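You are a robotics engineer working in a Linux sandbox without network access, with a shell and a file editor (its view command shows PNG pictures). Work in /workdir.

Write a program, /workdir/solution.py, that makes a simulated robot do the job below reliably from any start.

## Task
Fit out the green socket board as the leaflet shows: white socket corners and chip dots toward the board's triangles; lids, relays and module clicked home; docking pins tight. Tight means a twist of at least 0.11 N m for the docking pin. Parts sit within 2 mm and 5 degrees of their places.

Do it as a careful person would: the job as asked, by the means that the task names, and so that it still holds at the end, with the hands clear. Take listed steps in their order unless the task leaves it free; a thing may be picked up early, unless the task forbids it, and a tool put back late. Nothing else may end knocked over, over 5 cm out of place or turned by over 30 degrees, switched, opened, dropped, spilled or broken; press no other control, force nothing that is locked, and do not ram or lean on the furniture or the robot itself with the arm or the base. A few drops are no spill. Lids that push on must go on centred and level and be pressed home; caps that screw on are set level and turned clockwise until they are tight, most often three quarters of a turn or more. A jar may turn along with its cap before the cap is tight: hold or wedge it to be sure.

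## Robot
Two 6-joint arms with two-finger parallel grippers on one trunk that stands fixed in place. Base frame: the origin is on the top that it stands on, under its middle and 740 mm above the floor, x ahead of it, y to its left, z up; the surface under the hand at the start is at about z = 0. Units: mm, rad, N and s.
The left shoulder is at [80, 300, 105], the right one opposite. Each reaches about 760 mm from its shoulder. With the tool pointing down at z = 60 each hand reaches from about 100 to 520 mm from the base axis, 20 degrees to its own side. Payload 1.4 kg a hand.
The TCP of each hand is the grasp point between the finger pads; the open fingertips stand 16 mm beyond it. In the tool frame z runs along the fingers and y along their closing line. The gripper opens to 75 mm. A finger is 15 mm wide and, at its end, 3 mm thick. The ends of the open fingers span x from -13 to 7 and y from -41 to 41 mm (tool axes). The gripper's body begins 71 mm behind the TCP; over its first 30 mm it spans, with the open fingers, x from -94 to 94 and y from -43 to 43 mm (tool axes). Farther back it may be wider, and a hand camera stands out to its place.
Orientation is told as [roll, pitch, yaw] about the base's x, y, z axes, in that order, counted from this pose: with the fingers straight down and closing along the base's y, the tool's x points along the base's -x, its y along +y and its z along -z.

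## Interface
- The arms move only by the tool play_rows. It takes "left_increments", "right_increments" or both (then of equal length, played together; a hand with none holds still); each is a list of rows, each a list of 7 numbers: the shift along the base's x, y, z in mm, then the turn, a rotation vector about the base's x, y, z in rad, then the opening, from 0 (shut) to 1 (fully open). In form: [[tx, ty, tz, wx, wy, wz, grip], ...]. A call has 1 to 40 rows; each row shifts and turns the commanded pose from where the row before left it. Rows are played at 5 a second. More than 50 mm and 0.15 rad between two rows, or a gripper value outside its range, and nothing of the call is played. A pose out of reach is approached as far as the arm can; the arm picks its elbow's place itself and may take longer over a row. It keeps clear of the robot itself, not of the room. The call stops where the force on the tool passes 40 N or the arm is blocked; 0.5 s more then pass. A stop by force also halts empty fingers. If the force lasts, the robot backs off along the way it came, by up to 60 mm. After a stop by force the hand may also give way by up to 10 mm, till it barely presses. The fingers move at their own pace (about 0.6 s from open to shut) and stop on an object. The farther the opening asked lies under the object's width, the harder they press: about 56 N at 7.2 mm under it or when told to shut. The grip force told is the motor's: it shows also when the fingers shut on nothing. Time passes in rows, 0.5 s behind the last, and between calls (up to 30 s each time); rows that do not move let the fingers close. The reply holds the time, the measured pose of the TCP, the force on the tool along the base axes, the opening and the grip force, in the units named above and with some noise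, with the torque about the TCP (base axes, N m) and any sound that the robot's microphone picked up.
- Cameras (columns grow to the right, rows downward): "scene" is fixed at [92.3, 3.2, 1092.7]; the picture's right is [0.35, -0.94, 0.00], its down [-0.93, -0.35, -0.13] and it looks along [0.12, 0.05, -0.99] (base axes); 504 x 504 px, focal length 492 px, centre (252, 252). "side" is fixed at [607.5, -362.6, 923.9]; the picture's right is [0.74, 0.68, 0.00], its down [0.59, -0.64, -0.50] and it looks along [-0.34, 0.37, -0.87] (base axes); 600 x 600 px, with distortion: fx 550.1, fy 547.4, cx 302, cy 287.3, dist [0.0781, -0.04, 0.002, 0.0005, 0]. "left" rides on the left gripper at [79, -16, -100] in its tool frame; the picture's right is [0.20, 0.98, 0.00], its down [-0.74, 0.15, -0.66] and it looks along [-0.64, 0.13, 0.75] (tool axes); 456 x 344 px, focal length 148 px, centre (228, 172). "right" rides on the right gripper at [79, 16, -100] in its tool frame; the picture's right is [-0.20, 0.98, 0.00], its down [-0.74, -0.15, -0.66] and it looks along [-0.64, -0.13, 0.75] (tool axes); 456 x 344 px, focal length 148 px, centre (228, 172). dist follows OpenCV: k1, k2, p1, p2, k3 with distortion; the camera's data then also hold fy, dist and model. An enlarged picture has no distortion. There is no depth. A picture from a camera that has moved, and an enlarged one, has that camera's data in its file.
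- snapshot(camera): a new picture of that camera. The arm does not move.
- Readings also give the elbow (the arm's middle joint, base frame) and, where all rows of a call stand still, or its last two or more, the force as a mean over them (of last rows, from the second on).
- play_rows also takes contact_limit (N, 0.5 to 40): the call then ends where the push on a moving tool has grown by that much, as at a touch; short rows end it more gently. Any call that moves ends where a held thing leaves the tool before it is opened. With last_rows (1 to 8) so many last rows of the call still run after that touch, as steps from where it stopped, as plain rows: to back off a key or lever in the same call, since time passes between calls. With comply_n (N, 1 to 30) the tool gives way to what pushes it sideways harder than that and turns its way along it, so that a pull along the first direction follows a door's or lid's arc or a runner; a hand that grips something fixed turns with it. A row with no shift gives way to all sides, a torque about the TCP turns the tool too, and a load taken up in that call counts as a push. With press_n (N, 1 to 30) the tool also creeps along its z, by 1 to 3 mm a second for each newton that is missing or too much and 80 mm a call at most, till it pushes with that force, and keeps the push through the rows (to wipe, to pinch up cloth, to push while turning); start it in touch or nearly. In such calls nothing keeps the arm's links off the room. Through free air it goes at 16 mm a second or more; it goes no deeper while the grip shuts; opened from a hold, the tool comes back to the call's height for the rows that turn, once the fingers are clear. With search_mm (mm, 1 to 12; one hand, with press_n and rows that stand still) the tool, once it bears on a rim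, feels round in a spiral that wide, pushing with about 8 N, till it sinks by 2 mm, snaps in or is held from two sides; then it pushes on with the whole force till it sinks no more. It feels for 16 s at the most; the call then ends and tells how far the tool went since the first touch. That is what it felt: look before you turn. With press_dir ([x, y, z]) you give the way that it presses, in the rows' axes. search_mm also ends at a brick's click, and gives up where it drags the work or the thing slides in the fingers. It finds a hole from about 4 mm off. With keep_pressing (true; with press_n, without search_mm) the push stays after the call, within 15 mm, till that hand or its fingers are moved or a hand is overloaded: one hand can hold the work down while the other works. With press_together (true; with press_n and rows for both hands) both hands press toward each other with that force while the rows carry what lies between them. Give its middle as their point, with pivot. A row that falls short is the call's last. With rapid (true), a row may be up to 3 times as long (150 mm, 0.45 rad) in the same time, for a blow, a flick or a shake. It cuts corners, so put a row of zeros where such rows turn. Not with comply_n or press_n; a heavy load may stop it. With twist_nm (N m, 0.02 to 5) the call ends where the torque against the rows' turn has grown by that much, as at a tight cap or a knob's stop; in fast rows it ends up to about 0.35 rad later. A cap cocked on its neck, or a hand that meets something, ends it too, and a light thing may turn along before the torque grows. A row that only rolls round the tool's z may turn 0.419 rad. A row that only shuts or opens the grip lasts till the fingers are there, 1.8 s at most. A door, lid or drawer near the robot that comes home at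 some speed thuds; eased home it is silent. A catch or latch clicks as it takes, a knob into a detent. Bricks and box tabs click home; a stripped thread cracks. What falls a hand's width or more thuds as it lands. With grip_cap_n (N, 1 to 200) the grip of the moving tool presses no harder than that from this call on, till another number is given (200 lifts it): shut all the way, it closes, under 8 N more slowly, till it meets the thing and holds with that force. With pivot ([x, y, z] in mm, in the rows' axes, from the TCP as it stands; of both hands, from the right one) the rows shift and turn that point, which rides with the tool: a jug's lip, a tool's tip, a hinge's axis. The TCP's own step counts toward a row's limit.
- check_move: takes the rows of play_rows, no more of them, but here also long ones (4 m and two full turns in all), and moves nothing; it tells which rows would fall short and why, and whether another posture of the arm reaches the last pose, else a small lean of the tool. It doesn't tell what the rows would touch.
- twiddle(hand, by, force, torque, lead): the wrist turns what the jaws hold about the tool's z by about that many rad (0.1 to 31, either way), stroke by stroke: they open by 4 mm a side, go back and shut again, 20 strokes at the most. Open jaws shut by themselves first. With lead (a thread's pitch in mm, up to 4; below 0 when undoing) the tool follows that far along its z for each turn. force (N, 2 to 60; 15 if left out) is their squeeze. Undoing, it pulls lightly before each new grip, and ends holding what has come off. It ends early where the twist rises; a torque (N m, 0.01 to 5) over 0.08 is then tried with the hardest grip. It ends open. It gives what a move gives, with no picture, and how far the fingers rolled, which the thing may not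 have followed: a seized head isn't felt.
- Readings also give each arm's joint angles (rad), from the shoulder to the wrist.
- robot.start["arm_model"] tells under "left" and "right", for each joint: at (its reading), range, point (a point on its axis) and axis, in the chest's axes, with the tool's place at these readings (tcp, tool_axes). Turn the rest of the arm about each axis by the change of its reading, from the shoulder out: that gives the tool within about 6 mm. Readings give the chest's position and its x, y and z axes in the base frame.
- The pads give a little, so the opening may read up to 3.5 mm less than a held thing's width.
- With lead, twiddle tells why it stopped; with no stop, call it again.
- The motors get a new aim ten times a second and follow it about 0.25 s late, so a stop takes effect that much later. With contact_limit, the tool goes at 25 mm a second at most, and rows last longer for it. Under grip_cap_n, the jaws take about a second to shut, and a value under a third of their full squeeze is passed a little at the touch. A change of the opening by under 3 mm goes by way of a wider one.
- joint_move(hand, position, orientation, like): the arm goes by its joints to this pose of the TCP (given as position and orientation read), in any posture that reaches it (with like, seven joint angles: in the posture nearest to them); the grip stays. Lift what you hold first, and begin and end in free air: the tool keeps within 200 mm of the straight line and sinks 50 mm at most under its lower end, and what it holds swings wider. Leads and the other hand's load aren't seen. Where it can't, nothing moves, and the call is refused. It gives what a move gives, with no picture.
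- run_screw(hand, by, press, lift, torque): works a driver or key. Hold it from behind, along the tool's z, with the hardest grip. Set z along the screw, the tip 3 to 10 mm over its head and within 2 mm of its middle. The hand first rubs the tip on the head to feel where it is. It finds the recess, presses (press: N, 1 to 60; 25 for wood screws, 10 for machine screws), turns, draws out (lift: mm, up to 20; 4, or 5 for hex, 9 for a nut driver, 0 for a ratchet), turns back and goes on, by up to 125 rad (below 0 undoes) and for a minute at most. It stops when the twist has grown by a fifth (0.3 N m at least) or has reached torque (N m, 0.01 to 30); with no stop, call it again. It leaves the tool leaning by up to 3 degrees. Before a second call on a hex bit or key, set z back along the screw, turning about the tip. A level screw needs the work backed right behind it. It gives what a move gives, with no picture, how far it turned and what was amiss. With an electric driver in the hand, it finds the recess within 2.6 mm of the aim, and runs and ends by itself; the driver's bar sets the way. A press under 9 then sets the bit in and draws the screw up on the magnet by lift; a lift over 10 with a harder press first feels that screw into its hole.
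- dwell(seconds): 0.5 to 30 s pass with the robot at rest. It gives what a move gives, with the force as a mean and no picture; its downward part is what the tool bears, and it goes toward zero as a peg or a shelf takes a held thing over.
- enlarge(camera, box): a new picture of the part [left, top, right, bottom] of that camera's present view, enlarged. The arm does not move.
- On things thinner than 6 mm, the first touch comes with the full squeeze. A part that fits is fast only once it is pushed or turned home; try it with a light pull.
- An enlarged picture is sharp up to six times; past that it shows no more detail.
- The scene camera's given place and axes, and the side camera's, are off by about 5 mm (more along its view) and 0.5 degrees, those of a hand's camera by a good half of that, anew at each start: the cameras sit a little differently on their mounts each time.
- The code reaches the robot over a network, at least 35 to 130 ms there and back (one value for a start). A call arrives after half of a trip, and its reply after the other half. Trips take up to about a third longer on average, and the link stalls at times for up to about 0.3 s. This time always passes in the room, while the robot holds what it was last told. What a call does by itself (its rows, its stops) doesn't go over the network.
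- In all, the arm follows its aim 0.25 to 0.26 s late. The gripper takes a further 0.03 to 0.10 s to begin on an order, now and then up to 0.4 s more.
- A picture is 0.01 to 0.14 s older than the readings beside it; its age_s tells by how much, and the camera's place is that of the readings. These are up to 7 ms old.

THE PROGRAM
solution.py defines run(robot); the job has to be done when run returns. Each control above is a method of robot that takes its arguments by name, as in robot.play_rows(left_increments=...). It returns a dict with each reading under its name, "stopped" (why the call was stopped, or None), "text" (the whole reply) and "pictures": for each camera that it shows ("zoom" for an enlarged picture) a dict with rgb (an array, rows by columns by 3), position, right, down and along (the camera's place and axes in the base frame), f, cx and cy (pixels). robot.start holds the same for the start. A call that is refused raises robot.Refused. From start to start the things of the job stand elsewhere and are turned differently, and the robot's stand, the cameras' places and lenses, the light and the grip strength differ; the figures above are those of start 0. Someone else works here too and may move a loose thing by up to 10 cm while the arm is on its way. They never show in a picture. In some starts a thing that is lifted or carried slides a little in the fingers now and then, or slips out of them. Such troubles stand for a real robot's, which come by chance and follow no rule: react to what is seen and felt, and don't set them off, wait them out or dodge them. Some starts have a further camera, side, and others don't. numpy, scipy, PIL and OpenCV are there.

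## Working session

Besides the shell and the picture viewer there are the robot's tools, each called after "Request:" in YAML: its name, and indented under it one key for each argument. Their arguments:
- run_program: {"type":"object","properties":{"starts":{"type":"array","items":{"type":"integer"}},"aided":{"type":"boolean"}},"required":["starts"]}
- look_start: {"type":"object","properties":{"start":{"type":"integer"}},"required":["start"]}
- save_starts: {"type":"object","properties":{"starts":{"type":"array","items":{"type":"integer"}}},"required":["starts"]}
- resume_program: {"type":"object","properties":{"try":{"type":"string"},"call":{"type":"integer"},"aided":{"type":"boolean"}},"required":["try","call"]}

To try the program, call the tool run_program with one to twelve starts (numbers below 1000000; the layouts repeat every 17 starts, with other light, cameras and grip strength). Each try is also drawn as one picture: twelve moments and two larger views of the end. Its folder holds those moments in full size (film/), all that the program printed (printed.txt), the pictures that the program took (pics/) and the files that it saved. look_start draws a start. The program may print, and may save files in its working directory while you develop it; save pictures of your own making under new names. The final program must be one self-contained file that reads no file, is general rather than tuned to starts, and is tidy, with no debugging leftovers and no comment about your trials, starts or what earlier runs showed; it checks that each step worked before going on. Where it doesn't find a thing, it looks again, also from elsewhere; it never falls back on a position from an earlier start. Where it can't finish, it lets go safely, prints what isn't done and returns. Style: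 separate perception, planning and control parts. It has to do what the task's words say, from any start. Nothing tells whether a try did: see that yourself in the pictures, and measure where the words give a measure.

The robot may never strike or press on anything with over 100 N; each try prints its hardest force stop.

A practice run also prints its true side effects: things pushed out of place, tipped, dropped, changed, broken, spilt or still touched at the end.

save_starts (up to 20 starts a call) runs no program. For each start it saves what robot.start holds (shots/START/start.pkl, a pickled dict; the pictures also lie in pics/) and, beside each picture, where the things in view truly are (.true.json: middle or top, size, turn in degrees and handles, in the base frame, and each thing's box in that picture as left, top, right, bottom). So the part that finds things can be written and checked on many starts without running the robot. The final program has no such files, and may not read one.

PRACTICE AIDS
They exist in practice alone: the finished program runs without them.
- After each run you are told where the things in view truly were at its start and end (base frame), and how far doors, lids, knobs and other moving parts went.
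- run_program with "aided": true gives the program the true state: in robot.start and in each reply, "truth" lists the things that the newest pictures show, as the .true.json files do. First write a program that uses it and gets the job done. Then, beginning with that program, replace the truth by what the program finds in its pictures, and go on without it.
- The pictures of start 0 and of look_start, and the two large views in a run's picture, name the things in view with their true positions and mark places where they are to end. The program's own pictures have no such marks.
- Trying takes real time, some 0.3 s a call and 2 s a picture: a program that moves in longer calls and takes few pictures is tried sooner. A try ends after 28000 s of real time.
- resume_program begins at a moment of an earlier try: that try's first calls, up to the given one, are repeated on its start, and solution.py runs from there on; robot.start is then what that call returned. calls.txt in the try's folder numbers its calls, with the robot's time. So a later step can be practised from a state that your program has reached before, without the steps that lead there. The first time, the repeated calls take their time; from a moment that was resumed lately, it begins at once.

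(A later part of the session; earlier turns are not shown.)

```bash
cd /workdir && for s in 3 0; do echo start $s; awk '/ mount .*(relay|module)/{print} /_insert (left|right) .*(relay|module)/{f=1} f&&/_measure/{m=$0; sub(/.*OFF/,"",m)} f&&/snap/{m=m" SNAP@"$1} f&&/!! [a-z]/{m=m" STOP"} f&&/= _insert/{print $1,m,$4; f=0}' runs/021_start$s/trace.txt | cut -c1-130; done
```

```text
start 3
 855  mount right orange relay in K3 Acc(right w16 gap6 lean1 at[418 -63 19] c0.0 mounts)
881  [0.3 -0.5 4.6][0.0 -0.3 -0.2] F[4 4 7] w15.1  False
901  [0.4 -0.4 4.6][-0.1 -0.4 -0.4] F[4 4 8] w15.1  False
927  [0.6 0.8 3.7][0.1 -0.5 -0.3] F[4 4 7] w15.1  SNAP@925 True
 954  mount right orange relay in K1 Acc(right w16 gap6 lean16 at[418 40 19] c0.0 mounts)
982  [0.3 1.5 4.6][0.1 -0.1 0.4] F[-4 -2 5] w14.9  SNAP@980 True
1013  mount left black relay in K2 Acc(left w16 gap6 lean9 at[418 7 19] c0.0 mounts)
1046  [0.2 1.1 4.9][-0.7 -0.2 0.2] F[4 -3 9] w14.9  False
1075  [0.0 -0.1 4.8][-0.6 0.1 -0.1] F[4 -5 9] w14.9  False
1104  [-0.9 -0.3 2.2][0.3 -0.1 0.1] F[6 -6 6] w14.9  False
1128  [0.1 0.6 4.5][-0.1 -0.4 0.1] F[-6 6 1] w14.9  False
1157  [1.4 0.2 4.6][0.1 -0.2 -0.1] F[-4 3 6] w14.9  False
1186  [-2.2 -0.1 4.9][0.3 -0.2 0.1] F[-2 2 6] w14.9  False
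1221  mount right black relay in K4 Acc(right w16 gap6 lean1 at[418 -96 19] c0.0 mounts)
1254  [-0.0 -0.8 3.8][-0.2 -0.1 -0.3] F[6 4 9] w14.6  False
1276  [0.3 -0.6 3.7][-0.1 -0.1 -0.3] F[5 4 5] w14.6  False
1305  [2.1 0.7 4.6][-2.3 -0.2 -0.1] F[4 3 12] w14.6  False
1334  [-0.7 -1.2 3.9][-0.4 0.4 -0.4] F[5 4 9] w14.6  False
1356  [-1.6 0.0 3.7][-0.9 -0.0 -0.1] F[-5 -3 6] w14.6  False
1385  [1.5 -1.4 3.9][-1.2 -0.1 -0.0] F[-1 -0 8] w14.6  False
1420  mount left black relay in K2 Acc(left w16 gap6 lean16 at[418 7 19] c0.0 mounts)
1443  [-0.3 0.6 5.3][-0.5 -0.2 0.1] F[4 -3 10] w15.2  False
1469  [0.2 1.1 4.9][0.0 -0.3 0.2] F[3 -1 9] w15.1  False
1492  [0.4 -1.5 3.7][-0.7 0.2 0.1] F[4 -3 8] w15.1  SNAP@1490 True
3089  mount left black relay in K4 Acc(left w16 gap6 lean32 at[418 -96 19] c0.0 mounts)
3112  [0.2 0.7 5.8][-0.3 0.1 0.5] F[3 -1 10] w14.9  False
3130  [0.9 0.8 5.8][-0.4 -0.2 0.6] F[3 -2 8] w14.9  False
3149  [0.2 -1.7 5.7][-0.3 -0.2 0.6] F[4 -3 8] w14.9  False
3168  [-0.8 1.7 6.4][-1.3 -0.0 -0.4] F[3 -2 8] w14.9  False
3187  [1.8 -0.4 5.8][0.3 0.4 0.4] F[3 -2 11] w14.9  False
3201  [-0.7 -0.1 6.0][-1.2 0.5 0.4] F[2 -3 11] w14.9  False
3237  mount right black relay in K4 Acc(right w16 gap6 lean1 at[418 -96 19] c0.0 mounts)
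3264  [-0.1 0.0 3.9][-0.7 -0.1 -0.0] F[5 4 8] w15.2  False
3293  [-0.6 -0.8 3.9][-0.5 -0.6 -0.1] F[3 3 10] w15.1  False
3322  [-0.1 -0.2 3.9][-0.4 -0.4 -0.5] F[4 4 8] w15.1  False
3348  [-0.9 -1.4 3.9][-0.6 -0.6 -0.2] F[6 4 9] w15.1  False
3377  [0.4 -0.0 4.1][-1.7 -0.1 0.1] F[3 3 14] w15.1  False
3406  [0.2 -1.4 3.8][-0.6 -0.4 -0.1] F[4 4 7] w15.1  False
3447  mount right black relay in K4 Acc(right w16 gap6 lean1 at[418 -96 19] c0.0 mounts)
3471  [-0.6 0.1 3.7][-0.9 -0.8 -0.2] F[4 3 10] w15.0  False
3499  [-0.8 -0.8 3.6][-0.7 -0.1 0.2] F[4 4 9] w15.0  False
3525  [0.4 1.6 3.0][-0.2 -0.5 0.2] F[3 2 4] w15.0  SNAP@3523 True
3601  mount left module in the ID slot Acc(left w12 gap6 lean16 at[418 -28 19] c0.0 mounts)
3629  [0.2 -0.7 4.8][-1.1 -0.5 -0.2] F[1 -0 7] w10.7  SNAP@3627 True
start 0
 856  mount right orange relay in K3 Acc(right w16 gap6 lean16 at[411 30 19] c0.0 mounts)
876  [-0.1 -0.7 5.2][0.7 -0.2 -0.2] F[5 4 12] w15.0  False
895  [0.1 0.1 5.4][0.3 -0.0 0.2] F[-2 -1 5] w15.0  False
914  [-1.4 -0.1 5.5][0.9 0.3 0.3] F[5 4 8] w15.0  False
933  [-1.1 -0.0 5.5][0.6 -0.3 0.2] F[3 3 12] w15.0  False
952  [-1.1 -0.0 5.4][0.4 -0.1 -0.2] F[4 4 8] w15.0  False
968  [-0.2 -2.5 7.0][0.7 -0.3 -0.6] F[5 4 9] w15.0  False
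1010  mount left orange relay in K1 Acc(left w16 gap6 lean2 at[412 133 19] c0.0 mounts)
1039  [-0.8 -0.0 4.4][-0.3 0.4 0.1] F[5 -3 9] w14.9  False
1059  [-1.2 -0.2 4.3][0.1 0.1 -0.4] F[-4 2 7] w14.9  False
1088  [-1.1 -0.1 4.4][-0.0 0.3 -0.3] F[3 -2 10] w14.9  False
1112  [0.4 0.7 4.5][-0.1 -0.5 -0.0] F[5 -4 11] w14.9  False
1127  [0.4 -0.9 3.7][0.5 -0.3 -0.6] F[4 -4 11] w14.9  SNAP@1125 True
1159  mount right orange relay in K3 Acc(right w22 gap6 lean16 at[411 30 19] c0.5 mounts)
1177  [0.0 -0.1 5.2][0.4 -0.3 0.4] F[2 3 10] w21.0  False
1191  [-0.9 0.7 5.2][0.4 -0.2 0.4] F[3 2 7] w21.0  False
1210  [-0.7 -0.5 4.9][-0.4 -0.4 0.9] F[2 2 10] w21.0  False
1228  [-1.6 -0.4 5.3][0.2 -0.4 0.2] F[4 3 8] w21.0  False
1246  [-0.0 0.4 5.2][0.4 -0.4 0.0] F[-6 -6 5] w21.0  False
1265  [-0.3 -1.5 5.2][0.2 -0.4 0.1] F[-2 -2 7] w21.0  False
1308  mount left orange relay in K3 Acc(left w16 gap6 lean9 at[411 30 19] c0.0 mounts)
1342  [-1.3 0.0 4.7][-0.0 0.6 -0.1] F[5 -3 12] w15.4  False
1363  [0.4 -1.0 4.3][-0.5 -0.4 -0.2] F[4 -3 9] w15.4  SNAP@1361 True
1393  mount left black relay in K2 Acc(left w16 gap6 lean5 at[412 100 19] c0.1 mounts)
1426  [-1.0 0.4 0.9][0.1 -1.6 0.4] F[-2 2 2] w15.2  False
1454  [-0.3 1.1 3.0][-0.4 0.0 0.2] F[3 -4 6] w15.1  False
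1476  [0.3 -0.9 0.9][-0.1 0.0 0.1] F[2 -1 3] w15.1  False
1505  [-1.3 1.1 3.1][-0.5 0.3 -0.1] F[5 -4 5] w15.1  False
1533  [0.2 -0.4 1.2][-0.0 0.2 -0.3] F[6 -5 3] w15.1  False
1562  [-0.5 0.9 3.4][-0.3 -0.0 -0.4] F[-1 2 1] w15.1  False
1650  mount left black relay in K2 Acc(left w16 gap6 lean3 at[412 100 19] c0.0 mounts)
1684  [-0.6 1.0 2.4][0.2 -0.4 0.5] F[6 -4 8] w15.1  False
1713  [-0.4 0.1 2.2][0.0 -0.7 -0.1] F[5 -4 6] w15.0  False
1742  [-0.3 -0.7 2.2][-0.3 -0.3 0.4] F[5 -4 6] w15.0  False
1771  [0.0 0.4 2.0][-0.4 -0.7 -0.5] F[-6 4 2] w15.0  False
1800  [1.5 0.6 2.7][-0.3 -0.2 -0.1] F[3 -4 7] w15.0  False
1828  [-1.2 0.5 2.4][-0.4 -0.1 -0.0] F[3 -4 7] w15.0  False
1866  mount left black relay in K2 Acc(left w16 gap6 lean4 at[412 100 19] c0.0 mounts)
1897  [-0.9 0.3 1.9][-0.7 -0.5 -0.4] F[6 -5 5] w15.3  False
1923  [-1.3 1.0 2.0][0.0 -0.6 -0.5] F[6 -4 8] w15.2  False
1949  [0.2 0.0 2.4][0.2 -0.9 -0.2] F[5 -4 8] w15.2  False
1977  [-0.7 0.7 2.7][-0.1 0.0 -0.2] F[-1 1 3] w15.2  False
2005  [0.3 0.7 2.6][0.2 0.1 -0.5] F[5 -6 9] w15.2  False
2034  [-1.5 0.4 3.0][0.4 -0.1 -0.2] F[6 -4 8] w15.2  False
2079  mount left black relay in K2 Acc(left w16 gap6 lean3 at[412 100 19] c0.0 mounts)
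2112  [-0.7 -1.2 1.0][-0.2 -1.3 -0.1] F[4 -3 4] w14.7  False
2141  [-1.4 0.7 0.7][-0.6 -0.9 -0.5] F[3 -2 4] w14.7  False
2167  [0.5 -0.5 1.7][0.4 -0.2 0.2] F[4 -4 6] w14.7  False
2195  [-1.0 1.2 2.4][-0.8 0.4 -0.5] F[1 -2 9] w14.7  False
2224  [0.4 0.5 3.9][0.0 -0.5 -0.1] F[3 -4 8] w14.7  False
2253  [-2.1 1.5 4.4][0.1 0.9 -0.2] F[0 0 6] w14.7  False
2297  mount right black relay in K4 Acc(right w16 gap6 lean16 at[411 -3 19] c0.0 mounts)
2320  [-0.8 -1.5 5.2][1.3 0.0 0.4] F[3 3 8] w14.9  False
2336  [-0.0 0.4 5.3][0.7 -0.2 -0.3] F[5 3 8] w14.9  False
2355  [0.5 0.9 5.2][0.6 -0.3 -0.1] F[-0 -1 6] w14.9  False
2374  [-1.6 -2.5 5.3][0.8 -0.4 0.3] F[-6 -2 2] w14.9  False
2388  [-0.6 0.7 5.2][0.7 0.1 -0.1] F[4 3 8] w14.9  False
2400  [2.5 -0.5 5.2][0.6 -0.8 -0.5] F[5 4 10] w14.9  False
2436  mount left black relay in K2 Acc(left w16 gap6 lean1 at[412 100 19] c0.0 mounts)
2468  [0.2 -0.8 3.5][-0.1 -0.2 -0.5] F[5 -4 9] w14.8  False
2490  [0.2 -0.5 3.5][-0.4 0.1 -0.1] F[6 -4 8] w14.8  False
2515  [0.4 -1.7 2.9][-0.4 0.1 -0.3] F[2 0 6] w14.8  SNAP@2513 True
15161  mount left module in the ID slot Acc(left w12 gap6 lean10 at[411 65 19] c0.0 mounts)
15178  [0.2 0.1 3.7][-0.6 -0.5 0.3] F[5 -4 10] w11.0  SNAP@15176 True
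```

```bash
cd /workdir && awk '$1>=1380 && $1<=1430' runs/021_start0/trace.txt | cut -c1-150 | head -50; ls runs/021_start0/o13[89]* runs/021_start0/o14[01]*; cat sh.py
```

```text
1383     fit_resting 0.47 len 685 [0.7 4.4 -0.3][-0.3 -0.0 4.7]
1383     recognise 0.61 len 658 (0, 0, 1)
1390   = take True F[-3 4 0] w15.2 
1393     fit_held 0.74 len 535 [-0.1 -0.8 1.3][-4.7 -2.0 1.6]
1393  = pick left  
1393  mount left black relay in K2 Acc(left w16 gap6 lean5 at[412 100 19] c0.1 mounts)
1398     fit_held 0.75 len 411 [-0.1 -0.4 -0.9][0.2 1.7 -1.0]
1398     fit_board 0.81 len 935 [-0.4 1.5 0.6][-0.1 -0.1 0.2]
1398   = _measure [410.9 102.3 19.3] OFF [0.2 -1.3 11.1][0.5 2.1 -1.3] F[3 -2 1] w15.2 
1400     fit_held 0.76 len 397 [0.0 0.0 0.1][0.0 -0.1 -0.0]
1400     fit_board 0.82 len 896 [-0.2 1.0 1.0][-0.1 -0.2 0.1]
1400   = _measure [411.3 101.5 19.8] OFF [0.2 0.6 10.2][-0.2 0.1 -0.2] F[6 -5 1] w15.2 
1402     fit_held 0.75 len 397 [0.1 0.1 0.1][0.1 -0.4 0.1]
1402     fit_board 0.79 len 741 [-1.2 0.6 0.7][0.1 -0.1 -0.1]
1402   = _measure [410.4 100.9 19.5] OFF [0.9 0.9 10.9][0.0 -0.6 0.5] F[-1 2 -1] w15.2 
1404     fit_held 0.73 len 396 [-0.0 0.0 -0.0][0.0 0.1 -0.0]
1404     fit_board 0.36 len 897 [-0.2 0.7 0.3][-0.0 0.4 -0.6]
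1404     fit_board 0.79 len 761 [-2.4 0.7 0.4][0.1 0.1 -0.1]
1404   = _measure [409.2 101.1 19.1] OFF [1.0 0.4 10.3][0.0 -0.4 -0.0] F[-6 6 -2] w15.2 
1406     fit_held 0.74 len 395 [-0.0 -0.0 -0.0][-0.1 0.3 -0.0]
1406     fit_board 0.78 len 829 [-1.8 0.4 0.7][0.2 -0.0 -0.1]
1406   = _measure [409.8 100.7 19.6] OFF [0.9 0.2 10.0][0.1 0.2 -0.1] F[-3 3 -1] w15.2 
1408     fit_held 0.75 len 394 [-0.0 -0.1 -0.1][-0.0 0.1 0.0]
1408     fit_board 0.77 len 844 [-1.6 0.2 0.8][0.1 -0.0 -0.1]
1408   = _measure [410.0 100.5 19.6] OFF [-0.6 0.1 8.9][0.2 0.4 -0.1] F[3 -1 1] w15.2 
1410     fit_held 0.75 len 394 [-0.0 -0.0 -0.1][-0.0 -0.1 0.1]
1410     fit_board 0.79 len 813 [-1.1 0.7 1.2][0.0 -0.0 -0.0]
1410   = _measure [410.4 101.2 19.9] OFF [-1.3 -0.0 8.1][-0.0 0.3 -0.1] F[4 -2 1] w15.2 
1411   _insert left black relay in K2 [411.6 100.5 18.7] [410.4 101.2 19.9]
1414      fit_held 0.75 len 403 [0.3 -0.1 -0.3][0.0 -1.7 0.5]
1414      fit_board 0.79 len 810 [-1.4 0.6 0.5][0.1 0.0 -0.0]
1414    = _measure [410.2 101.1 19.3] OFF [-1.0 0.4 0.9][0.1 -1.6 0.4] F[-2 2 2] w15.2 
1426   = _insert False  
1427     fit_held 0.72 len 402 [-0.2 0.2 0.5][-0.2 1.5 -0.7]
1427     fit_board 0.81 len 833 [-1.2 2.2 0.3][-0.0 0.1 0.2]
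1427   = _measure [410.3 102.9 18.9] OFF [0.1 -1.8 16.1][-0.2 1.6 -0.9] F[-6 5 -2] w15.1 
1429     fit_held 0.71 len 396 [-0.1 -0.1 -0.1][0.0 0.1 0.1]
1429     fit_board 0.77 len 856 [-1.0 0.2 1.1][0.1 -0.1 -0.1]
1429   = _measure [410.6 100.5 19.9] OFF [-1.3 2.0 9.1][-0.3 0.3 0.3] F[5 -4 0] w15.1 
runs/021_start0/o1383_sting.jpg
runs/021_start0/o1393_held.jpg
runs/021_start0/o1398_held.jpg
runs/021_start0/o1400_held.jpg
runs/021_start0/o1402_held.jpg
runs/021_start0/o1404_held.jpg
runs/021_start0/o1406_held.jpg
runs/021_start0/o1408_held.jpg
runs/021_start0/o1410_held.jpg
runs/021_start0/o1414_held.jpg
import sys,glob
from tools import *
n=int(sys.argv[1].split(':')[0]); d=sorted(glob.glob(f'runs/{n:03d}_start'+(sys.argv[1].split(':')[1] if ':' in sys.argv[1] else '*')))[0]
fs=[f for p in sys.argv[4:] for f in sorted(glob.glob(f'{d}/{p}'))]
sheet([np.array(Image.open(f).convert('RGB')) for f in fs],n=int(sys.argv[2]),scale=float(sys.argv[3]),labels=[f.split('/')[-1][:-4] for f in fs])
```

```bash
cd /workdir && cat src/30_fit.py src/20_camera.py
```

```text
# ======================================================================
# Perception: fitting a shape's edges to pictures
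# ======================================================================

def spread(shift, spin, axes=np.eye(3)):
    """Covariance of a small motion, from its deviations along and about the given axes."""
    result = np.zeros((6, 6))
    result[:3, :3] = axes @ np.diag(np.broadcast_to(shift, 3) ** 2.0) @ axes.T
    result[3:, 3:] = axes @ np.diag(np.broadcast_to(spin, 3) ** 2.0) @ axes.T
    return result


def nudged(frame, twist):
    """The pose shifted, and turned about its own origin, along the axes that it is given in."""
    return pose(frame[:3, 3] + twist[:3], rotation(twist[3:]) @ frame[:3, :3])


@dataclass
class Fit:
    pose: np.ndarray
    covariance: np.ndarray
    support: float      # share of the expected edge length that the pictures confirm
    length: float       # expected edge length, in pixels

    @property
    def evidence(self):
        """What speaks for this fit against others in the same picture."""
        return (self.support - 0.35) * self.length


class Outline:
    """The edges that a shape at some pose should show in one view."""

    def __init__(self, view, camera, shape, place, screens):
        self.view, self.camera = view, camera
        index = shape.visible(transform(inverse(place), camera[:3, 3]))
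        points = transform(place, shape.points[index])
        local = transform(inverse(camera), points)
        keep = view.contains(view.project(local), 3) & (local[:, 2] > 10)
        for other, frame, grow in screens:
            back = inverse(frame)
            keep[keep] = ~other.hides(transform(back, camera[:3, 3]), transform(back, points[keep]), grow)
        self.index = index = index[keep]
        self.points, self.tangents, self.light = shape.points[index], shape.tangents[index], shape.light[index]
        self.lengths = shape.lengths[index]
        self.update(place)

    def update(self, place):
        local = inverse(self.camera) @ place
        points = transform(local, self.points)
        self.pixels = self.view.project(points)
        along = (self.view.project(points + 0.1 * self.tangents @ local[:3, :3].T) - self.pixels) * 10
        self.weights = np.minimum(np.linalg.norm(along, axis=1) * self.lengths, 8.0)
        self.normals = unit(along)[:, ::-1] * [1, -1]
        light = self.view.project(points + 0.1 * self.light @ local[:3, :3].T) - self.pixels
        self.tone = np.sign((light * self.normals).sum(1)) * self.light.any(1)
        scaled = self.normals * self.view.focal / points[:, 2:]
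        push = np.column_stack([scaled, -(scaled * points[:, :2]).sum(1) / points[:, 2]]) @ self.camera[:3, :3].T
        self.jacobian = np.column_stack([push, np.cross(self.points @ place[:3, :3].T, push)])

    def profiles(self, reach):
        """Edge strength, from 0 to 1, at whole pixels across each sample; it counts at its peaks alone."""
        steps = np.arange(-reach - 2, reach + 3)
        line = self.pixels[:, None] + steps[None, :, None] * self.normals[:, None]
        along = self.normals[:, None, ::-1] * [1, -1]
        colour = sum(cv2.remap(self.view.smooth, (line + k * along).astype(np.float32), None, cv2.INTER_LINEAR,
                               borderMode=cv2.BORDER_REPLICATE) for k in (-1.2, 0, 1.2)) / 3
        slope = (colour[:, 2:] - colour[:, :-2]) / 2
        size = np.sqrt((slope * slope).sum(2))
        size = np.where(slope.sum(2) * self.tone[:, None] < 0, 0, size)
        before, here, after = size[:, :-2], size[:, 1:-1], size[:, 2:]
        peak = (here > before) & (here >= after)
        where = steps[2:-2] + np.where(peak, 0.5 * (before - after) / np.minimum(before - 2 * here + after, -1e-6), 0)
        strength = here * here / (here * here + self.view.faint ** 2)
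        return np.where(peak, strength * (0.6 + 0.4 * here / (here + 4 * self.view.faint)), 0), where


def fit_shape(shape, guess, covariance, sights, screens=(), start=None, widths=(4, 2.5, 1.5, 1.0)):
    """Refine a pose from edges. `sights` pairs views with their cameras' poses; `screens` may hide edges."""
    place = guess if start is None else start
    prior = np.linalg.inv(covariance)
    information, support, length = prior, 0.0, 0.0
    for width in widths:
        outlines = [Outline(view, camera, shape, place, screens) for view, camera in sights]
        outlines = [outline for outline in outlines if len(outline.index) > 8]
        if not outlines:
            return Fit(guess, covariance, 0.0, 0.0)
        strength, where = (np.concatenate(a) for a in zip(*[o.profiles(int(3 * width)) for o in outlines]))
        jacobian = np.concatenate([outline.jacobian for outline in outlines])
        weights = np.concatenate([outline.weights for outline in outlines])
        length = weights.sum()
        trust = weights / (0.3 * width * width * max(15.0, math.sqrt(length)))
        offset, step = np.concatenate(difference(guess, place)), np.zeros(6)
        for _ in range(6):
            miss = where - (jacobian @ step)[:, None]
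            match = strength * np.exp(-0.5 * (miss / width) ** 2)
            best = match.argmax(1)[:, None]
            match, miss = (np.take_along_axis(a, best, 1)[:, 0] for a in (match, miss))
            weighted = jacobian * (trust * match)[:, None]
            information = prior + weighted.T @ jacobian
            step += np.linalg.solve(information, weighted.T @ miss - prior @ (offset + step))
        place, support = nudged(place, step), (match @ weights) / length
    return Fit(place, np.linalg.inv(information), support, length)


def slide_shape(shape, place, view, camera, reach, screens=(), count=1):
    """Poses, best first, to which the shape can be slid across the picture by up to `reach` mm to meet edges."""
    outline = Outline(view, camera, shape, place, screens)
    if len(outline.index) < 9:
        return []
    middle = transform(inverse(camera), transform(place, outline.points.mean(0)))
    pixel = middle[2] / view.focal[0]
    radius = min(int(reach / pixel / 2) + 1, view.BORDER - 2)
    angle = np.arctan2(outline.normals[:, 1], outline.normals[:, 0]) + (outline.tone < 0) * math.pi
    sector = np.round(angle / (math.pi / 8)).astype(int)
    layer = np.where(outline.tone == 0, 16 + sector % 8, sector % 16)
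    column, row = np.round((outline.pixels - 0.5) / 2).astype(int).T + view.BORDER - radius
    total = np.zeros((2 * radius + 1,) * 2, np.float32)
    stride = max(1, len(layer) // 500)
    for k, v, u, weight in zip(layer[::stride], row[::stride], column[::stride], outline.weights[::stride]):
        total += np.float32(weight) * view.edge_fields[k][v:v + 2 * radius + 1, u:u + 2 * radius + 1]
    total /= 255 * outline.weights[::stride].sum()
    peaks = np.argwhere(total == ndimage.maximum_filter(total, 5))
    peaks = peaks[np.argsort(-total[tuple(peaks.T)])[:count]]
    return [(float(total[v, u]), shifted(place, camera[:3, :2] @ [u - radius, v - radius] * 2 * pixel)) for v, u in peaks]


def search_shape(shape, guess, covariance, view, camera, reach, screens=(), yaws=(0,), tries=2):
    """The best fit within `reach` mm of a guess, tried at these turns about the vertical."""
    starts = [found for yaw in yaws for found in
              slide_shape(shape, nudged(guess, np.array([0, 0, 0, 0, 0, yaw])), view, camera, reach, screens, tries)]
    starts.sort(key=lambda found: -found[0])
    fits = [fit_shape(shape, guess, covariance, [(view, camera)], screens, place, (6, 4, 2.5, 1.5, 1.0)) for _, place in starts[:tries]]
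    return max(fits, key=lambda fit: fit.support, default=Fit(guess, covariance, 0.0, 0.0))


# ======================================================================
# Perception: pictures
# ======================================================================

class View:
    """A picture with the camera's model. `frame` is the camera's pose as the robot reads it."""

    BORDER = 84

    def __init__(self, picture):
        self.rgb = np.ascontiguousarray(picture["rgb"], np.uint8)
        self.height, self.width = self.rgb.shape[:2]
        axes = np.column_stack([picture["right"], picture["down"], picture["along"]])
        self.frame = pose(picture["position"], Rotation.from_matrix(axes).as_matrix())
        self.focal = np.array([picture["f"], picture.get("fy", picture["f"])], float)
        self.centre = np.array([picture["cx"], picture["cy"]], float) - 0.5
        self.distortion = np.array(picture["dist"], float) if picture.get("dist") is not None else None

    def reduced(self, factor):
        """The same view with fewer pixels."""
        return View({"rgb": cv2.resize(self.rgb, None, fx=factor, fy=factor, interpolation=cv2.INTER_AREA),
                     "position": self.frame[:3, 3], **dict(zip(("right", "down", "along"), self.frame[:3, :3].T)),
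                     "f": self.focal[0] * factor, "fy": self.focal[1] * factor,
                     **dict(zip(("cx", "cy"), (self.centre + 0.5) * factor))})

    def project(self, points):
        """Pixels of points that are given in the camera's frame."""
        points = np.asarray(points, float)
        flat = points[..., :2] / np.maximum(points[..., 2:], 1e-3)
        if self.distortion is not None:
            k1, k2, p1, p2, k3 = self.distortion
            x, y = flat[..., 0], flat[..., 1]
            r2 = np.minimum(x * x + y * y, 1.5)
            gain = 1 + r2 * (k1 + r2 * (k2 + r2 * k3))
            flat = np.stack([x * gain + 2 * p1 * x * y + p2 * (r2 + 2 * x * x),
                             y * gain + 2 * p2 * x * y + p1 * (r2 + 2 * y * y)], -1)
        return flat * self.focal + self.centre

    def rays(self, pixels):
        """Directions, in the camera's frame, of the pixels of an undistorted picture."""
        flat = (np.asarray(pixels, float) - self.centre) / self.focal
        return np.concatenate([flat, np.ones_like(flat[..., :1])], -1)

    def contains(self, pixels, border=0):
        return ((pixels[..., 0] >= border) & (pixels[..., 0] <= self.width - 1 - border)
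                & (pixels[..., 1] >= border) & (pixels[..., 1] <= self.height - 1 - border))

    @cached_property
    def smooth(self):
        """The colours, lightly blurred, on a scale that gives dark things more contrast."""
        return cv2.GaussianBlur(np.sqrt(self.rgb.astype(np.float32) + 12) * 20, (0, 0), 0.6)

    @cached_property
    def faint(self):
        """The slope at which an edge starts to stand out of the picture's grain."""
        slope = np.linalg.norm(self.smooth[:, 2:] - self.smooth[:, :-2], axis=2) / 2
        return 1.5 + 1.5 * float(np.percentile(slope, 35))

    @cached_property
    def edge_fields(self):
        """Half-size maps of edge strength by direction, with a border: 16 that rise in brightness, then 8 of either sign."""
        small = cv2.resize(self.smooth, None, fx=0.5, fy=0.5, interpolation=cv2.INTER_AREA)
        across, down = (cv2.Sobel(small, cv2.CV_32F, *order) / 8 for order in ((1, 0), (0, 1)))
        whole = (across * across + down * down).sum(2)
        signed, either = [None] * 16, []
        for sector in range(8):
            slope = across * math.cos(sector * math.pi / 8) + down * math.sin(sector * math.pi / 8)
            power = (slope * slope).sum(2)
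            strength = (power / (whole + 1e-3)) ** 4 * power / (power + 4 * self.faint ** 2)
            rising = slope.sum(2) > 0
            signed[sector], signed[sector + 8] = strength * rising, strength * ~rising
            either.append(strength)
        return [np.pad(cv2.GaussianBlur(layer, (0, 0), 0.8) * 255, self.BORDER, constant_values=13).astype(np.uint8)
                for layer in signed + either]
```

```bash
cd /workdir && ./py sh.py 21:0 2 0.9 'o1383*' 'o1393*' 'o1410*' 'o1414*'
```

```text
(no output)
```

View /tmp/s.png

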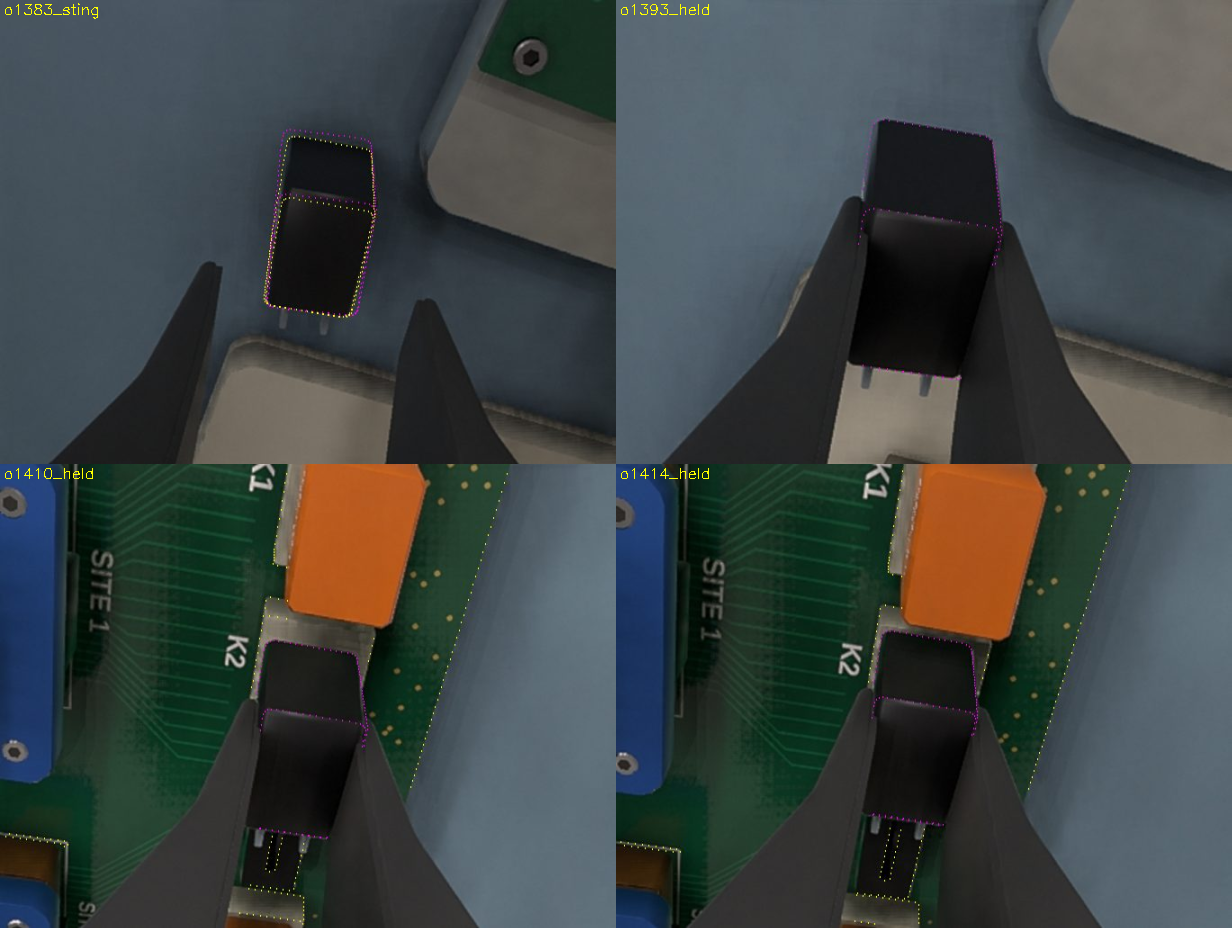

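```bash
cd /workdir && cat src/47_parts.py src/74_survey.py
```

```text
# ======================================================================
# Perception: finding the parts on maps of the table
# ======================================================================

def keyed(kind, place, view, camera):
    """The pose, turned by quarters so that the part's white spot lies where the picture shows it."""
    if kind.key is None or place[2, 2] < 0:
        return place
    poses = [place @ turn(EZ, quarter * math.pi / 2) for quarter in range(4)]
    spots = at_height(circle(3, count=8), 0) + kind.key
    pixels = view.project(transform(inverse(camera), [transform(other, spots) for other in poses]))
    white = np.median(cv2.remap(view.rgb, pixels.astype(np.float32), None, cv2.INTER_LINEAR).min(2), axis=1)
    return poses[white.argmax()] if white.max() > 1.4 * np.sort(white)[-2] else place


@dataclass
class Sighting:
    kind: Kind
    fit: Fit
    score: float    # how well its edges and its colour agree with the picture, up to 1
    shown: float    # the share of it that nothing hides

    @property
    def merit(self):
        return self.score * self.shown * math.sqrt(self.fit.length)

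    @property
    def convincing(self):
        return self.score > 0.13 and self.fit.support > 0.42

    @property
    def sure(self):
        return self.score > 0.28 and self.fit.support > 0.6 and self.shown > 0.95


class PartFinder:
    """Explains the coloured patches on a map by parts that rest there."""

    def __init__(self, table, bench, first=None):
        """Parts on the board and on the tray are sought only where the map differs from a `first` one."""
        self.table, self.bench = table, bench
        self.carried = table.cover(bench.carriers(), 4.0)
        self.open = table.within_reach & ~self.carried & ~table.cover(bench.fixtures)
        if first is not None:
            self.open |= self.carried & table.changed_since(first)
        self.pedestals = table.cover([(CHIP.screen, place, 4.0) for place in bench.pedestals()])
        self.explained = {}

    def screens(self, middle, without=()):
        """What may hide a part at this point."""
        eye, probes = self.table.camera[:3, 3], at_height(circle(70, *middle[:2], 8), middle[2])
        bodies = self.table.screens + [(solid, frame, -0.5) for solid, frame, _ in self.bench.bodies(without, strangers=False)]
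        return [(body, frame, grow) for body, frame, grow in bodies
                if body.hides(transform(inverse(frame), eye), transform(inverse(frame), probes), grow + 25).any()]

    def paint(self, kind):
        paints = self.table.paints
        return paints["black"] | (paints["green"] & ~self.carried) if kind is CHIP else paints[kind.paint]

    def free(self, without=()):
        """Where the map shows no known part."""
        return self.table.seen & ~self.table.cover([(part.kind.screen, part.pose, 1.5) for part in self.bench.parts if part not in without])

    def judge(self, kind, fit, free):
        body = [(kind.screen, fit.pose, 0.0)]
        inside, paint = self.table.cover(body), self.paint(kind)
        shown = (inside & free).sum() / (inside.sum() + 1)
        around = self.table.cover(body, 7.0) & ~self.table.cover(body, 2.0) & free
        clutter = np.where(self.carried, paint & (self.open | self.pedestals), self.table.things)
        core = self.table.cover([(kind.core, fit.pose, 0.0)]) & free
        filled = paint[core].sum() / (core.sum() + 10)
        return Sighting(kind, fit, fit.support * (filled - clutter[around].sum() / (around.sum() + 20)), shown)

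    def guesses(self, kind, cell):
        """Poses in which the part could rest with its middle showing at this cell."""
        for up in kind.attitudes:
            rest = kind.resting(up)
            height = transform(rest, kind.middle)[2]
            floor = self.bench.floor(self.table.point(cell, self.bench.floor(self.table.point(cell, height + 10)) + height))
            turns = 1 if up[2] == 0 else 4 if kind.key else kind.turns
            for yaw in np.arange(0, 2 * math.pi / turns - 1e-3, 15 * DEG):
                yield up, flat_pose(*self.table.point(cell, floor + height)[:2], floor, yaw) @ rest

    def fit(self, kind, guess, screens, start=None):
        doubt = spread([10, 10, 1.5], [0.5 * DEG, 0.5 * DEG, 10 * DEG])
        return fit_shape(kind.shape, guess, doubt, [(self.table.view, self.table.camera)], screens, start, (3, 2, 1.3, 1.0))

    def explain(self, kind, cells, free):
        """The sighting of a part, resting in any way, that explains a patch best; None if there is none."""
        view, camera, middle = self.table.view, self.table.camera, cells.mean(0)
        reach = 10 + max(0, np.linalg.norm(cells - middle, axis=1).max() * self.table.PIXEL - kind.radius)
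        screens, starts = self.screens(self.table.point(middle, 10)), {}
        for up, guess in self.guesses(kind, middle):
            slid = slide_shape(kind.shape, guess, view, camera, reach, screens, 4 if kind is SINK else 1)
            starts.setdefault(up, [(1.0, guess, guess)] * (kind is PIN)).extend((match, guess, start) for match, start in slid)
        sightings = [self.judge(kind, self.fit(kind, guess, screens, start), free) for found in starts.values()
                     for _, guess, start in sorted(found, key=lambda option: -option[0])[:5 if kind is SINK else 3]]
        return max(sightings, key=lambda seen: seen.merit * (1 + 0.2 * seen.fit.pose[2, 2]), default=None)

    def sightings(self, family):
        """Convincing sightings of these look-alike kinds, for the patches that no known part explains."""
        free, found = self.free(), []
        mask = np.any([self.paint(kind) for kind in family], 0) & free & (self.open | self.pedestals & (CHIP in family))
        for cells in self.table.patches(morph(mask, cv2.MORPH_CLOSE, 5), 30 if PIN in family else 120, 7000)[:12]:
            options = []
            for kind in [CHIP] if self.pedestals[tuple(cells.T)].mean() > 0.5 else family:
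                patch = kind, len(cells), *cells[0]
                if patch not in self.explained:
                    self.explained[patch] = self.explain(kind, cells, free)
                options.append(self.explained[patch])
            found.append(max(filter(None, options), key=lambda seen: seen.merit, default=None))
        return [seen for seen in found if seen is not None and seen.convincing and seen.shown > 0.7]

    def part(self, seen):
        return Part(seen.kind, keyed(seen.kind, seen.fit.pose, self.table.view, self.table.camera), 2.0 if seen.sure else 4.0)

    def still_there(self, part):
        """Whether the part lies where it is thought to, or cannot be seen there."""
        seen = self.judge(part.kind, self.fit(part.kind, part.pose, self.screens(part.middle, [part])), self.free([part]))
        return seen.shown < 0.7 or (seen.convincing and gap(seen.fit.pose, part.pose)[0] < 7)


def discover(finders, bench):
    """Add to the bench the parts that it lacks, the most convincing first. Returns the parts that were passed over."""
    spare = []
    for family in LOOK_ALIKES:
        options = []
        while lacking := [kind for kind in family if bench.missing(kind) > 0]:
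            options = []
            for finder in finders:
                options += [(seen, part) for seen in finder.sightings(lacking) for part in [finder.part(seen)]
                            if part.kind in lacking and bench.has_room_for(part)]
                if any(seen.sure for seen, _ in options):
                    break
            if not options:
                break
            options.sort(key=lambda option: (option[0].sure, option[0].fit.support * min(option[0].score, 0.25) * option[0].shown))
            bench.parts.append(options.pop()[1])
        spare += [part for _, part in options if part.kind is PIN and bench.has_room_for(part)]
    return spare


# ======================================================================
# Control: looking over the bench
# ======================================================================

class Survey:
    """Keeps the record of the bench true to what the cameras show."""

    TILES = 3

    def __init__(self, hands):
        self.hands, self.link, self.bench = hands, hands.link, hands.bench
        self.wide = View(self.link.robot.start["pictures"]["scene"])
        self.camera = self.wide.frame
        self.first = None           # the map from before any part was moved
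        self.hidden = []            # strangers that the parked arms hide
        self.blind_spots = None     # points of the table that the fixed camera does not see

    def _screens(self, looking=None):
        """The robot, as far as it can hide things; `looking` is the arm whose own camera is used."""
        bodies = list(self.bench.fixtures)
        for arm in self.hands.arms.values():
            bodies += [(solid, frame, grow) for solid, frame, grow in arm_bodies(arm.model, arm.joints, arm.width)
                       if arm is not looking or solid.depth(transform(inverse(frame) @ arm.pose, arm.model.mount[:3, 3])) < -30]
        return bodies

    def _scene_map(self):
        width, height = self.wide.width / self.TILES, self.wide.height / self.TILES
        view = stitched([[self.link.enlarge("scene", [column * width, row * height, (column + 1) * width, (row + 1) * height])
                          for column in range(self.TILES)] for row in range(self.TILES)])
        return TableMap(view, self.camera, self._screens())

    def _inward_map(self):
        self.hands.swing(Hands.INWARD)
        table = self._scene_map()
        self.hands.swing(Hands.OUTWARD)
        return table

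    def find_board(self):
        """Find the board, and level the fixed camera by it."""
        for heading in (Hands.OUTWARD, Hands.INWARD, Hands.OUTWARD * 1.3):
            self.hands.swing(heading)
            fit = self._scene_map().find_board()
            if fit is not None:
                self.bench.board = flat_pose(*fit.pose[:2, 3], 0, yaw_of(fit.pose))
                self.camera = self.bench.board @ inverse(fit.pose) @ self.camera
                return self.hands.swing(Hands.OUTWARD)
        raise Setback("the board is not to be seen")

    def first_look(self):
        bench = self.bench
        bench.fixtures = robot_bodies(self.hands.models.values())
        tables = [self._scene_map(), self._inward_map()]
        bench.fixtures += list(filter(None, [table.find_leaflet(bench) for table in tables]))[:1]
        self._set_tray([table.find_tray(bench) for table in tables])
        spare = discover([PartFinder(table, bench) for table in tables], bench)
        self.first = tables[0]
        self.hidden = [body for body in tables[1].find_strangers(bench) if not self.first.shows(body[0].corners.mean(0)[None])[0]]
        self.hidden += [(solid, part.pose, 1.0) for part in spare for solid in part.kind.hull]
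        self._set_strangers(self.first)
        spots = self._spots()
        self.blind_spots = spots[~np.any([table.shows(spots, 14) for table in tables], 0)]
        self._search(self.blind_spots, KINDS)

    def _set_tray(self, fits):
        best = max(filter(None, fits), key=lambda fit: fit.evidence, default=None)
        if best is not None:
            self.bench.tray = flat_pose(*best.pose[:2, 3], 0, yaw_of(best.pose))

    def _set_strangers(self, table=None):
        """Note what else stands on the table; what has turned out to be a part is no stranger."""
        def strange(body):
            middle = transform(body[1], body[0].corners.mean(0))
            return all(math.dist(middle[:2], part.middle[:2]) > part.kind.radius + 8 for part in self.bench.parts)

        self.hidden = list(filter(strange, self.hidden))
        self.bench.strangers = table.find_strangers(self.bench) + self.hidden if table else list(filter(strange, self.bench.strangers))

    def _follow_carriers(self, table):
        """Notice where the board or the tray has been shifted."""
        bench = self.bench
        fit = table.track(BOARD_SHAPE, bench.board, bench.screens())
        fit = fit if fit.support > 0.45 else table.find_board(bench.screens()) or fit
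        if fit.support > 0.45 and (gap(fit.pose, bench.board) > np.array([1.5, 0.8 * DEG])).any():
            bench.move_board(flat_pose(*fit.pose[:2, 3], 0, yaw_of(fit.pose)))
        if bench.tray is None or table.track(TRAY_SHAPE, bench.tray, bench.screens()).evidence < 0:
            self._set_tray([table.find_tray(bench)])

    def _review(self, table):
        """Forget the parts that have gone from their places, and find those that are missing."""
        finder = PartFinder(table, self.bench, self.first)
        for part in list(self.bench.parts):
            if not part.mounted and not finder.still_there(part):
                self.bench.parts.remove(part)
        discover([finder], self.bench)

    def refresh(self):
        for arm in self.hands.arms.values():
            self.hands.park(arm)
        table = self._scene_map()
        self._follow_carriers(table)
        self._review(table)
        self._set_strangers(table)

    def find(self, kind):
        """Look for a part of this kind from more and more places, until one is found."""
        def again():
            self.bench.phantoms.clear()
            self.refresh()

        for look in (lambda: self._review(self._inward_map()), lambda: self._search(self.blind_spots, [kind]), again,
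                     lambda: self._search(self._spots(), [kind])):
            if not self.bench.loose(kind):
                look()
        self._set_strangers()

    def _spots(self):
        """Points all over the table at which a part could lie."""
        spots = at_height(list(itertools.product(range(40, 630, 20), range(-480, 481, 20))), 12)
        fixtures = Clutter(self.bench.fixtures)
        return np.array([spot for spot in spots if within_reach(*spot[:2]) and fixtures.room(spot[None], 8) > 0])

    def _search(self, spots, kinds):
        """Look at these points with the hands' cameras, for as long as parts of these kinds are missing."""
        while len(spots) and any(self.bench.missing(kind) > 0 for kind in kinds):
            near = np.linalg.norm(spots[:, None] - spots, axis=2) < 75
            densest = (near.sum(1) / (150 + np.linalg.norm(spots[:, :2] - [250, 0], axis=1))).argmax()
            table = self._look_at(spots[densest])
            done = near[densest] if table is None else table.shows(spots, 14) | (np.linalg.norm(spots - spots[densest], axis=1) < 25)
            spots = spots[~done]
            if table is not None:
                discover([PartFinder(table, self.bench)], self.bench)
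                self._set_strangers()

    def _look_at(self, target):
        """A map from a hand's camera of the table round a point; None where no hand can see it."""
        for arm, tool in viewpoints(self.hands, target):
            try:
                self.hands.park(self.hands.other(arm))
                self.hands.travel(arm, tool)
            except Setback:
                continue
            arm.stand()
            view, camera = arm.look(target, 95)
            return TableMap(view, camera, self._screens(arm))
        return None


def viewpoints(hands, target):
    """Arms and their poses, the best first, from which a hand's camera shows the table round a point."""
    options, probes = [], at_height(circle(50, *target[:2], 8), target[2])
    for arm, radius, heading, roll in itertools.product(hands.arms.values(), (210, 290, 370), range(-60, 31, 15), range(-100, 101, 50)):
        tool = hands.rest_pose(arm, heading * DEG, radius, 150) @ turn(EZ, roll * DEG)
        camera, wide = tool @ arm.model.mount, arm.model.wide
        local = transform(inverse(camera), target)
        if local[2] > 0 and wide.contains(wide.project(local), 30) and np.linalg.norm(local) < 480:
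            bodies = hands.bench.fixtures + [(solid, tool, 6.0) for solid in hand_at(arm.side, arm.width).solids[:-2]]
            hidden = np.any([solid.hides(*(transform(inverse(frame), points) for points in (camera[:3, 3], probes)), grow)
                             for solid, frame, grow in bodies], 0)
            options.append((np.linalg.norm(local) ** 2 / local[2] + 900 * hidden.mean(), arm, tool))
    for cost, arm, tool in sorted(options, key=lambda option: option[0])[:12]:
        if cost < 1000 and hands.mover(arm).fits(tool, 15):
            yield arm, tool
```

```bash
cd /workdir && grep -n "found\|GONE\|PRINT\|missing" runs/021_start0/trace.txt | cut -d: -f2- | cut -c1-330 | head -40; ls runs/021_start0/pics | sed -n '1,6p'; ls runs/021_start0/pics | grep 1383
```

```text
  85 found lid[199 6 9] lid[456 363 8] socket[320 338 8] orange relay[480 -134 16] orange relay[497 -49 15] socket[488 43 8] module[496 -210 6](0, 1, 0) chip[303 -136 23] chip[303 -208 22] black relay[558 -249 15] black relay[273 -62 16] heat sink[533 394 13] heat sink[496 187 13] docking pin[140 124 26] docking pin[175 -195 26]
 969  PRINT Setback: the orange relay in K3 does not go in.
1266  PRINT Setback: the orange relay in K3 does not go in.
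1563  PRINT Setback: the black relay in K2 does not go in.
1829  PRINT Setback: the black relay in K2 does not go in.
2035  PRINT Setback: the black relay in K2 does not go in.
2254  PRINT Setback: the black relay in K2 does not go in.
2401  PRINT Setback: the black relay in K4 does not go in.
15113  PRINT Setback: the module is not where it was.
15127  found module[480 -288 6](0, 1, 0) | missing [] spare 0
15185 PRINT Not done: black relay in K4.
000_left.json
000_left.png
000_right.json
000_right.png
000_scene.json
000_scene.png
1383_zoom.json
1383_zoom.png
```

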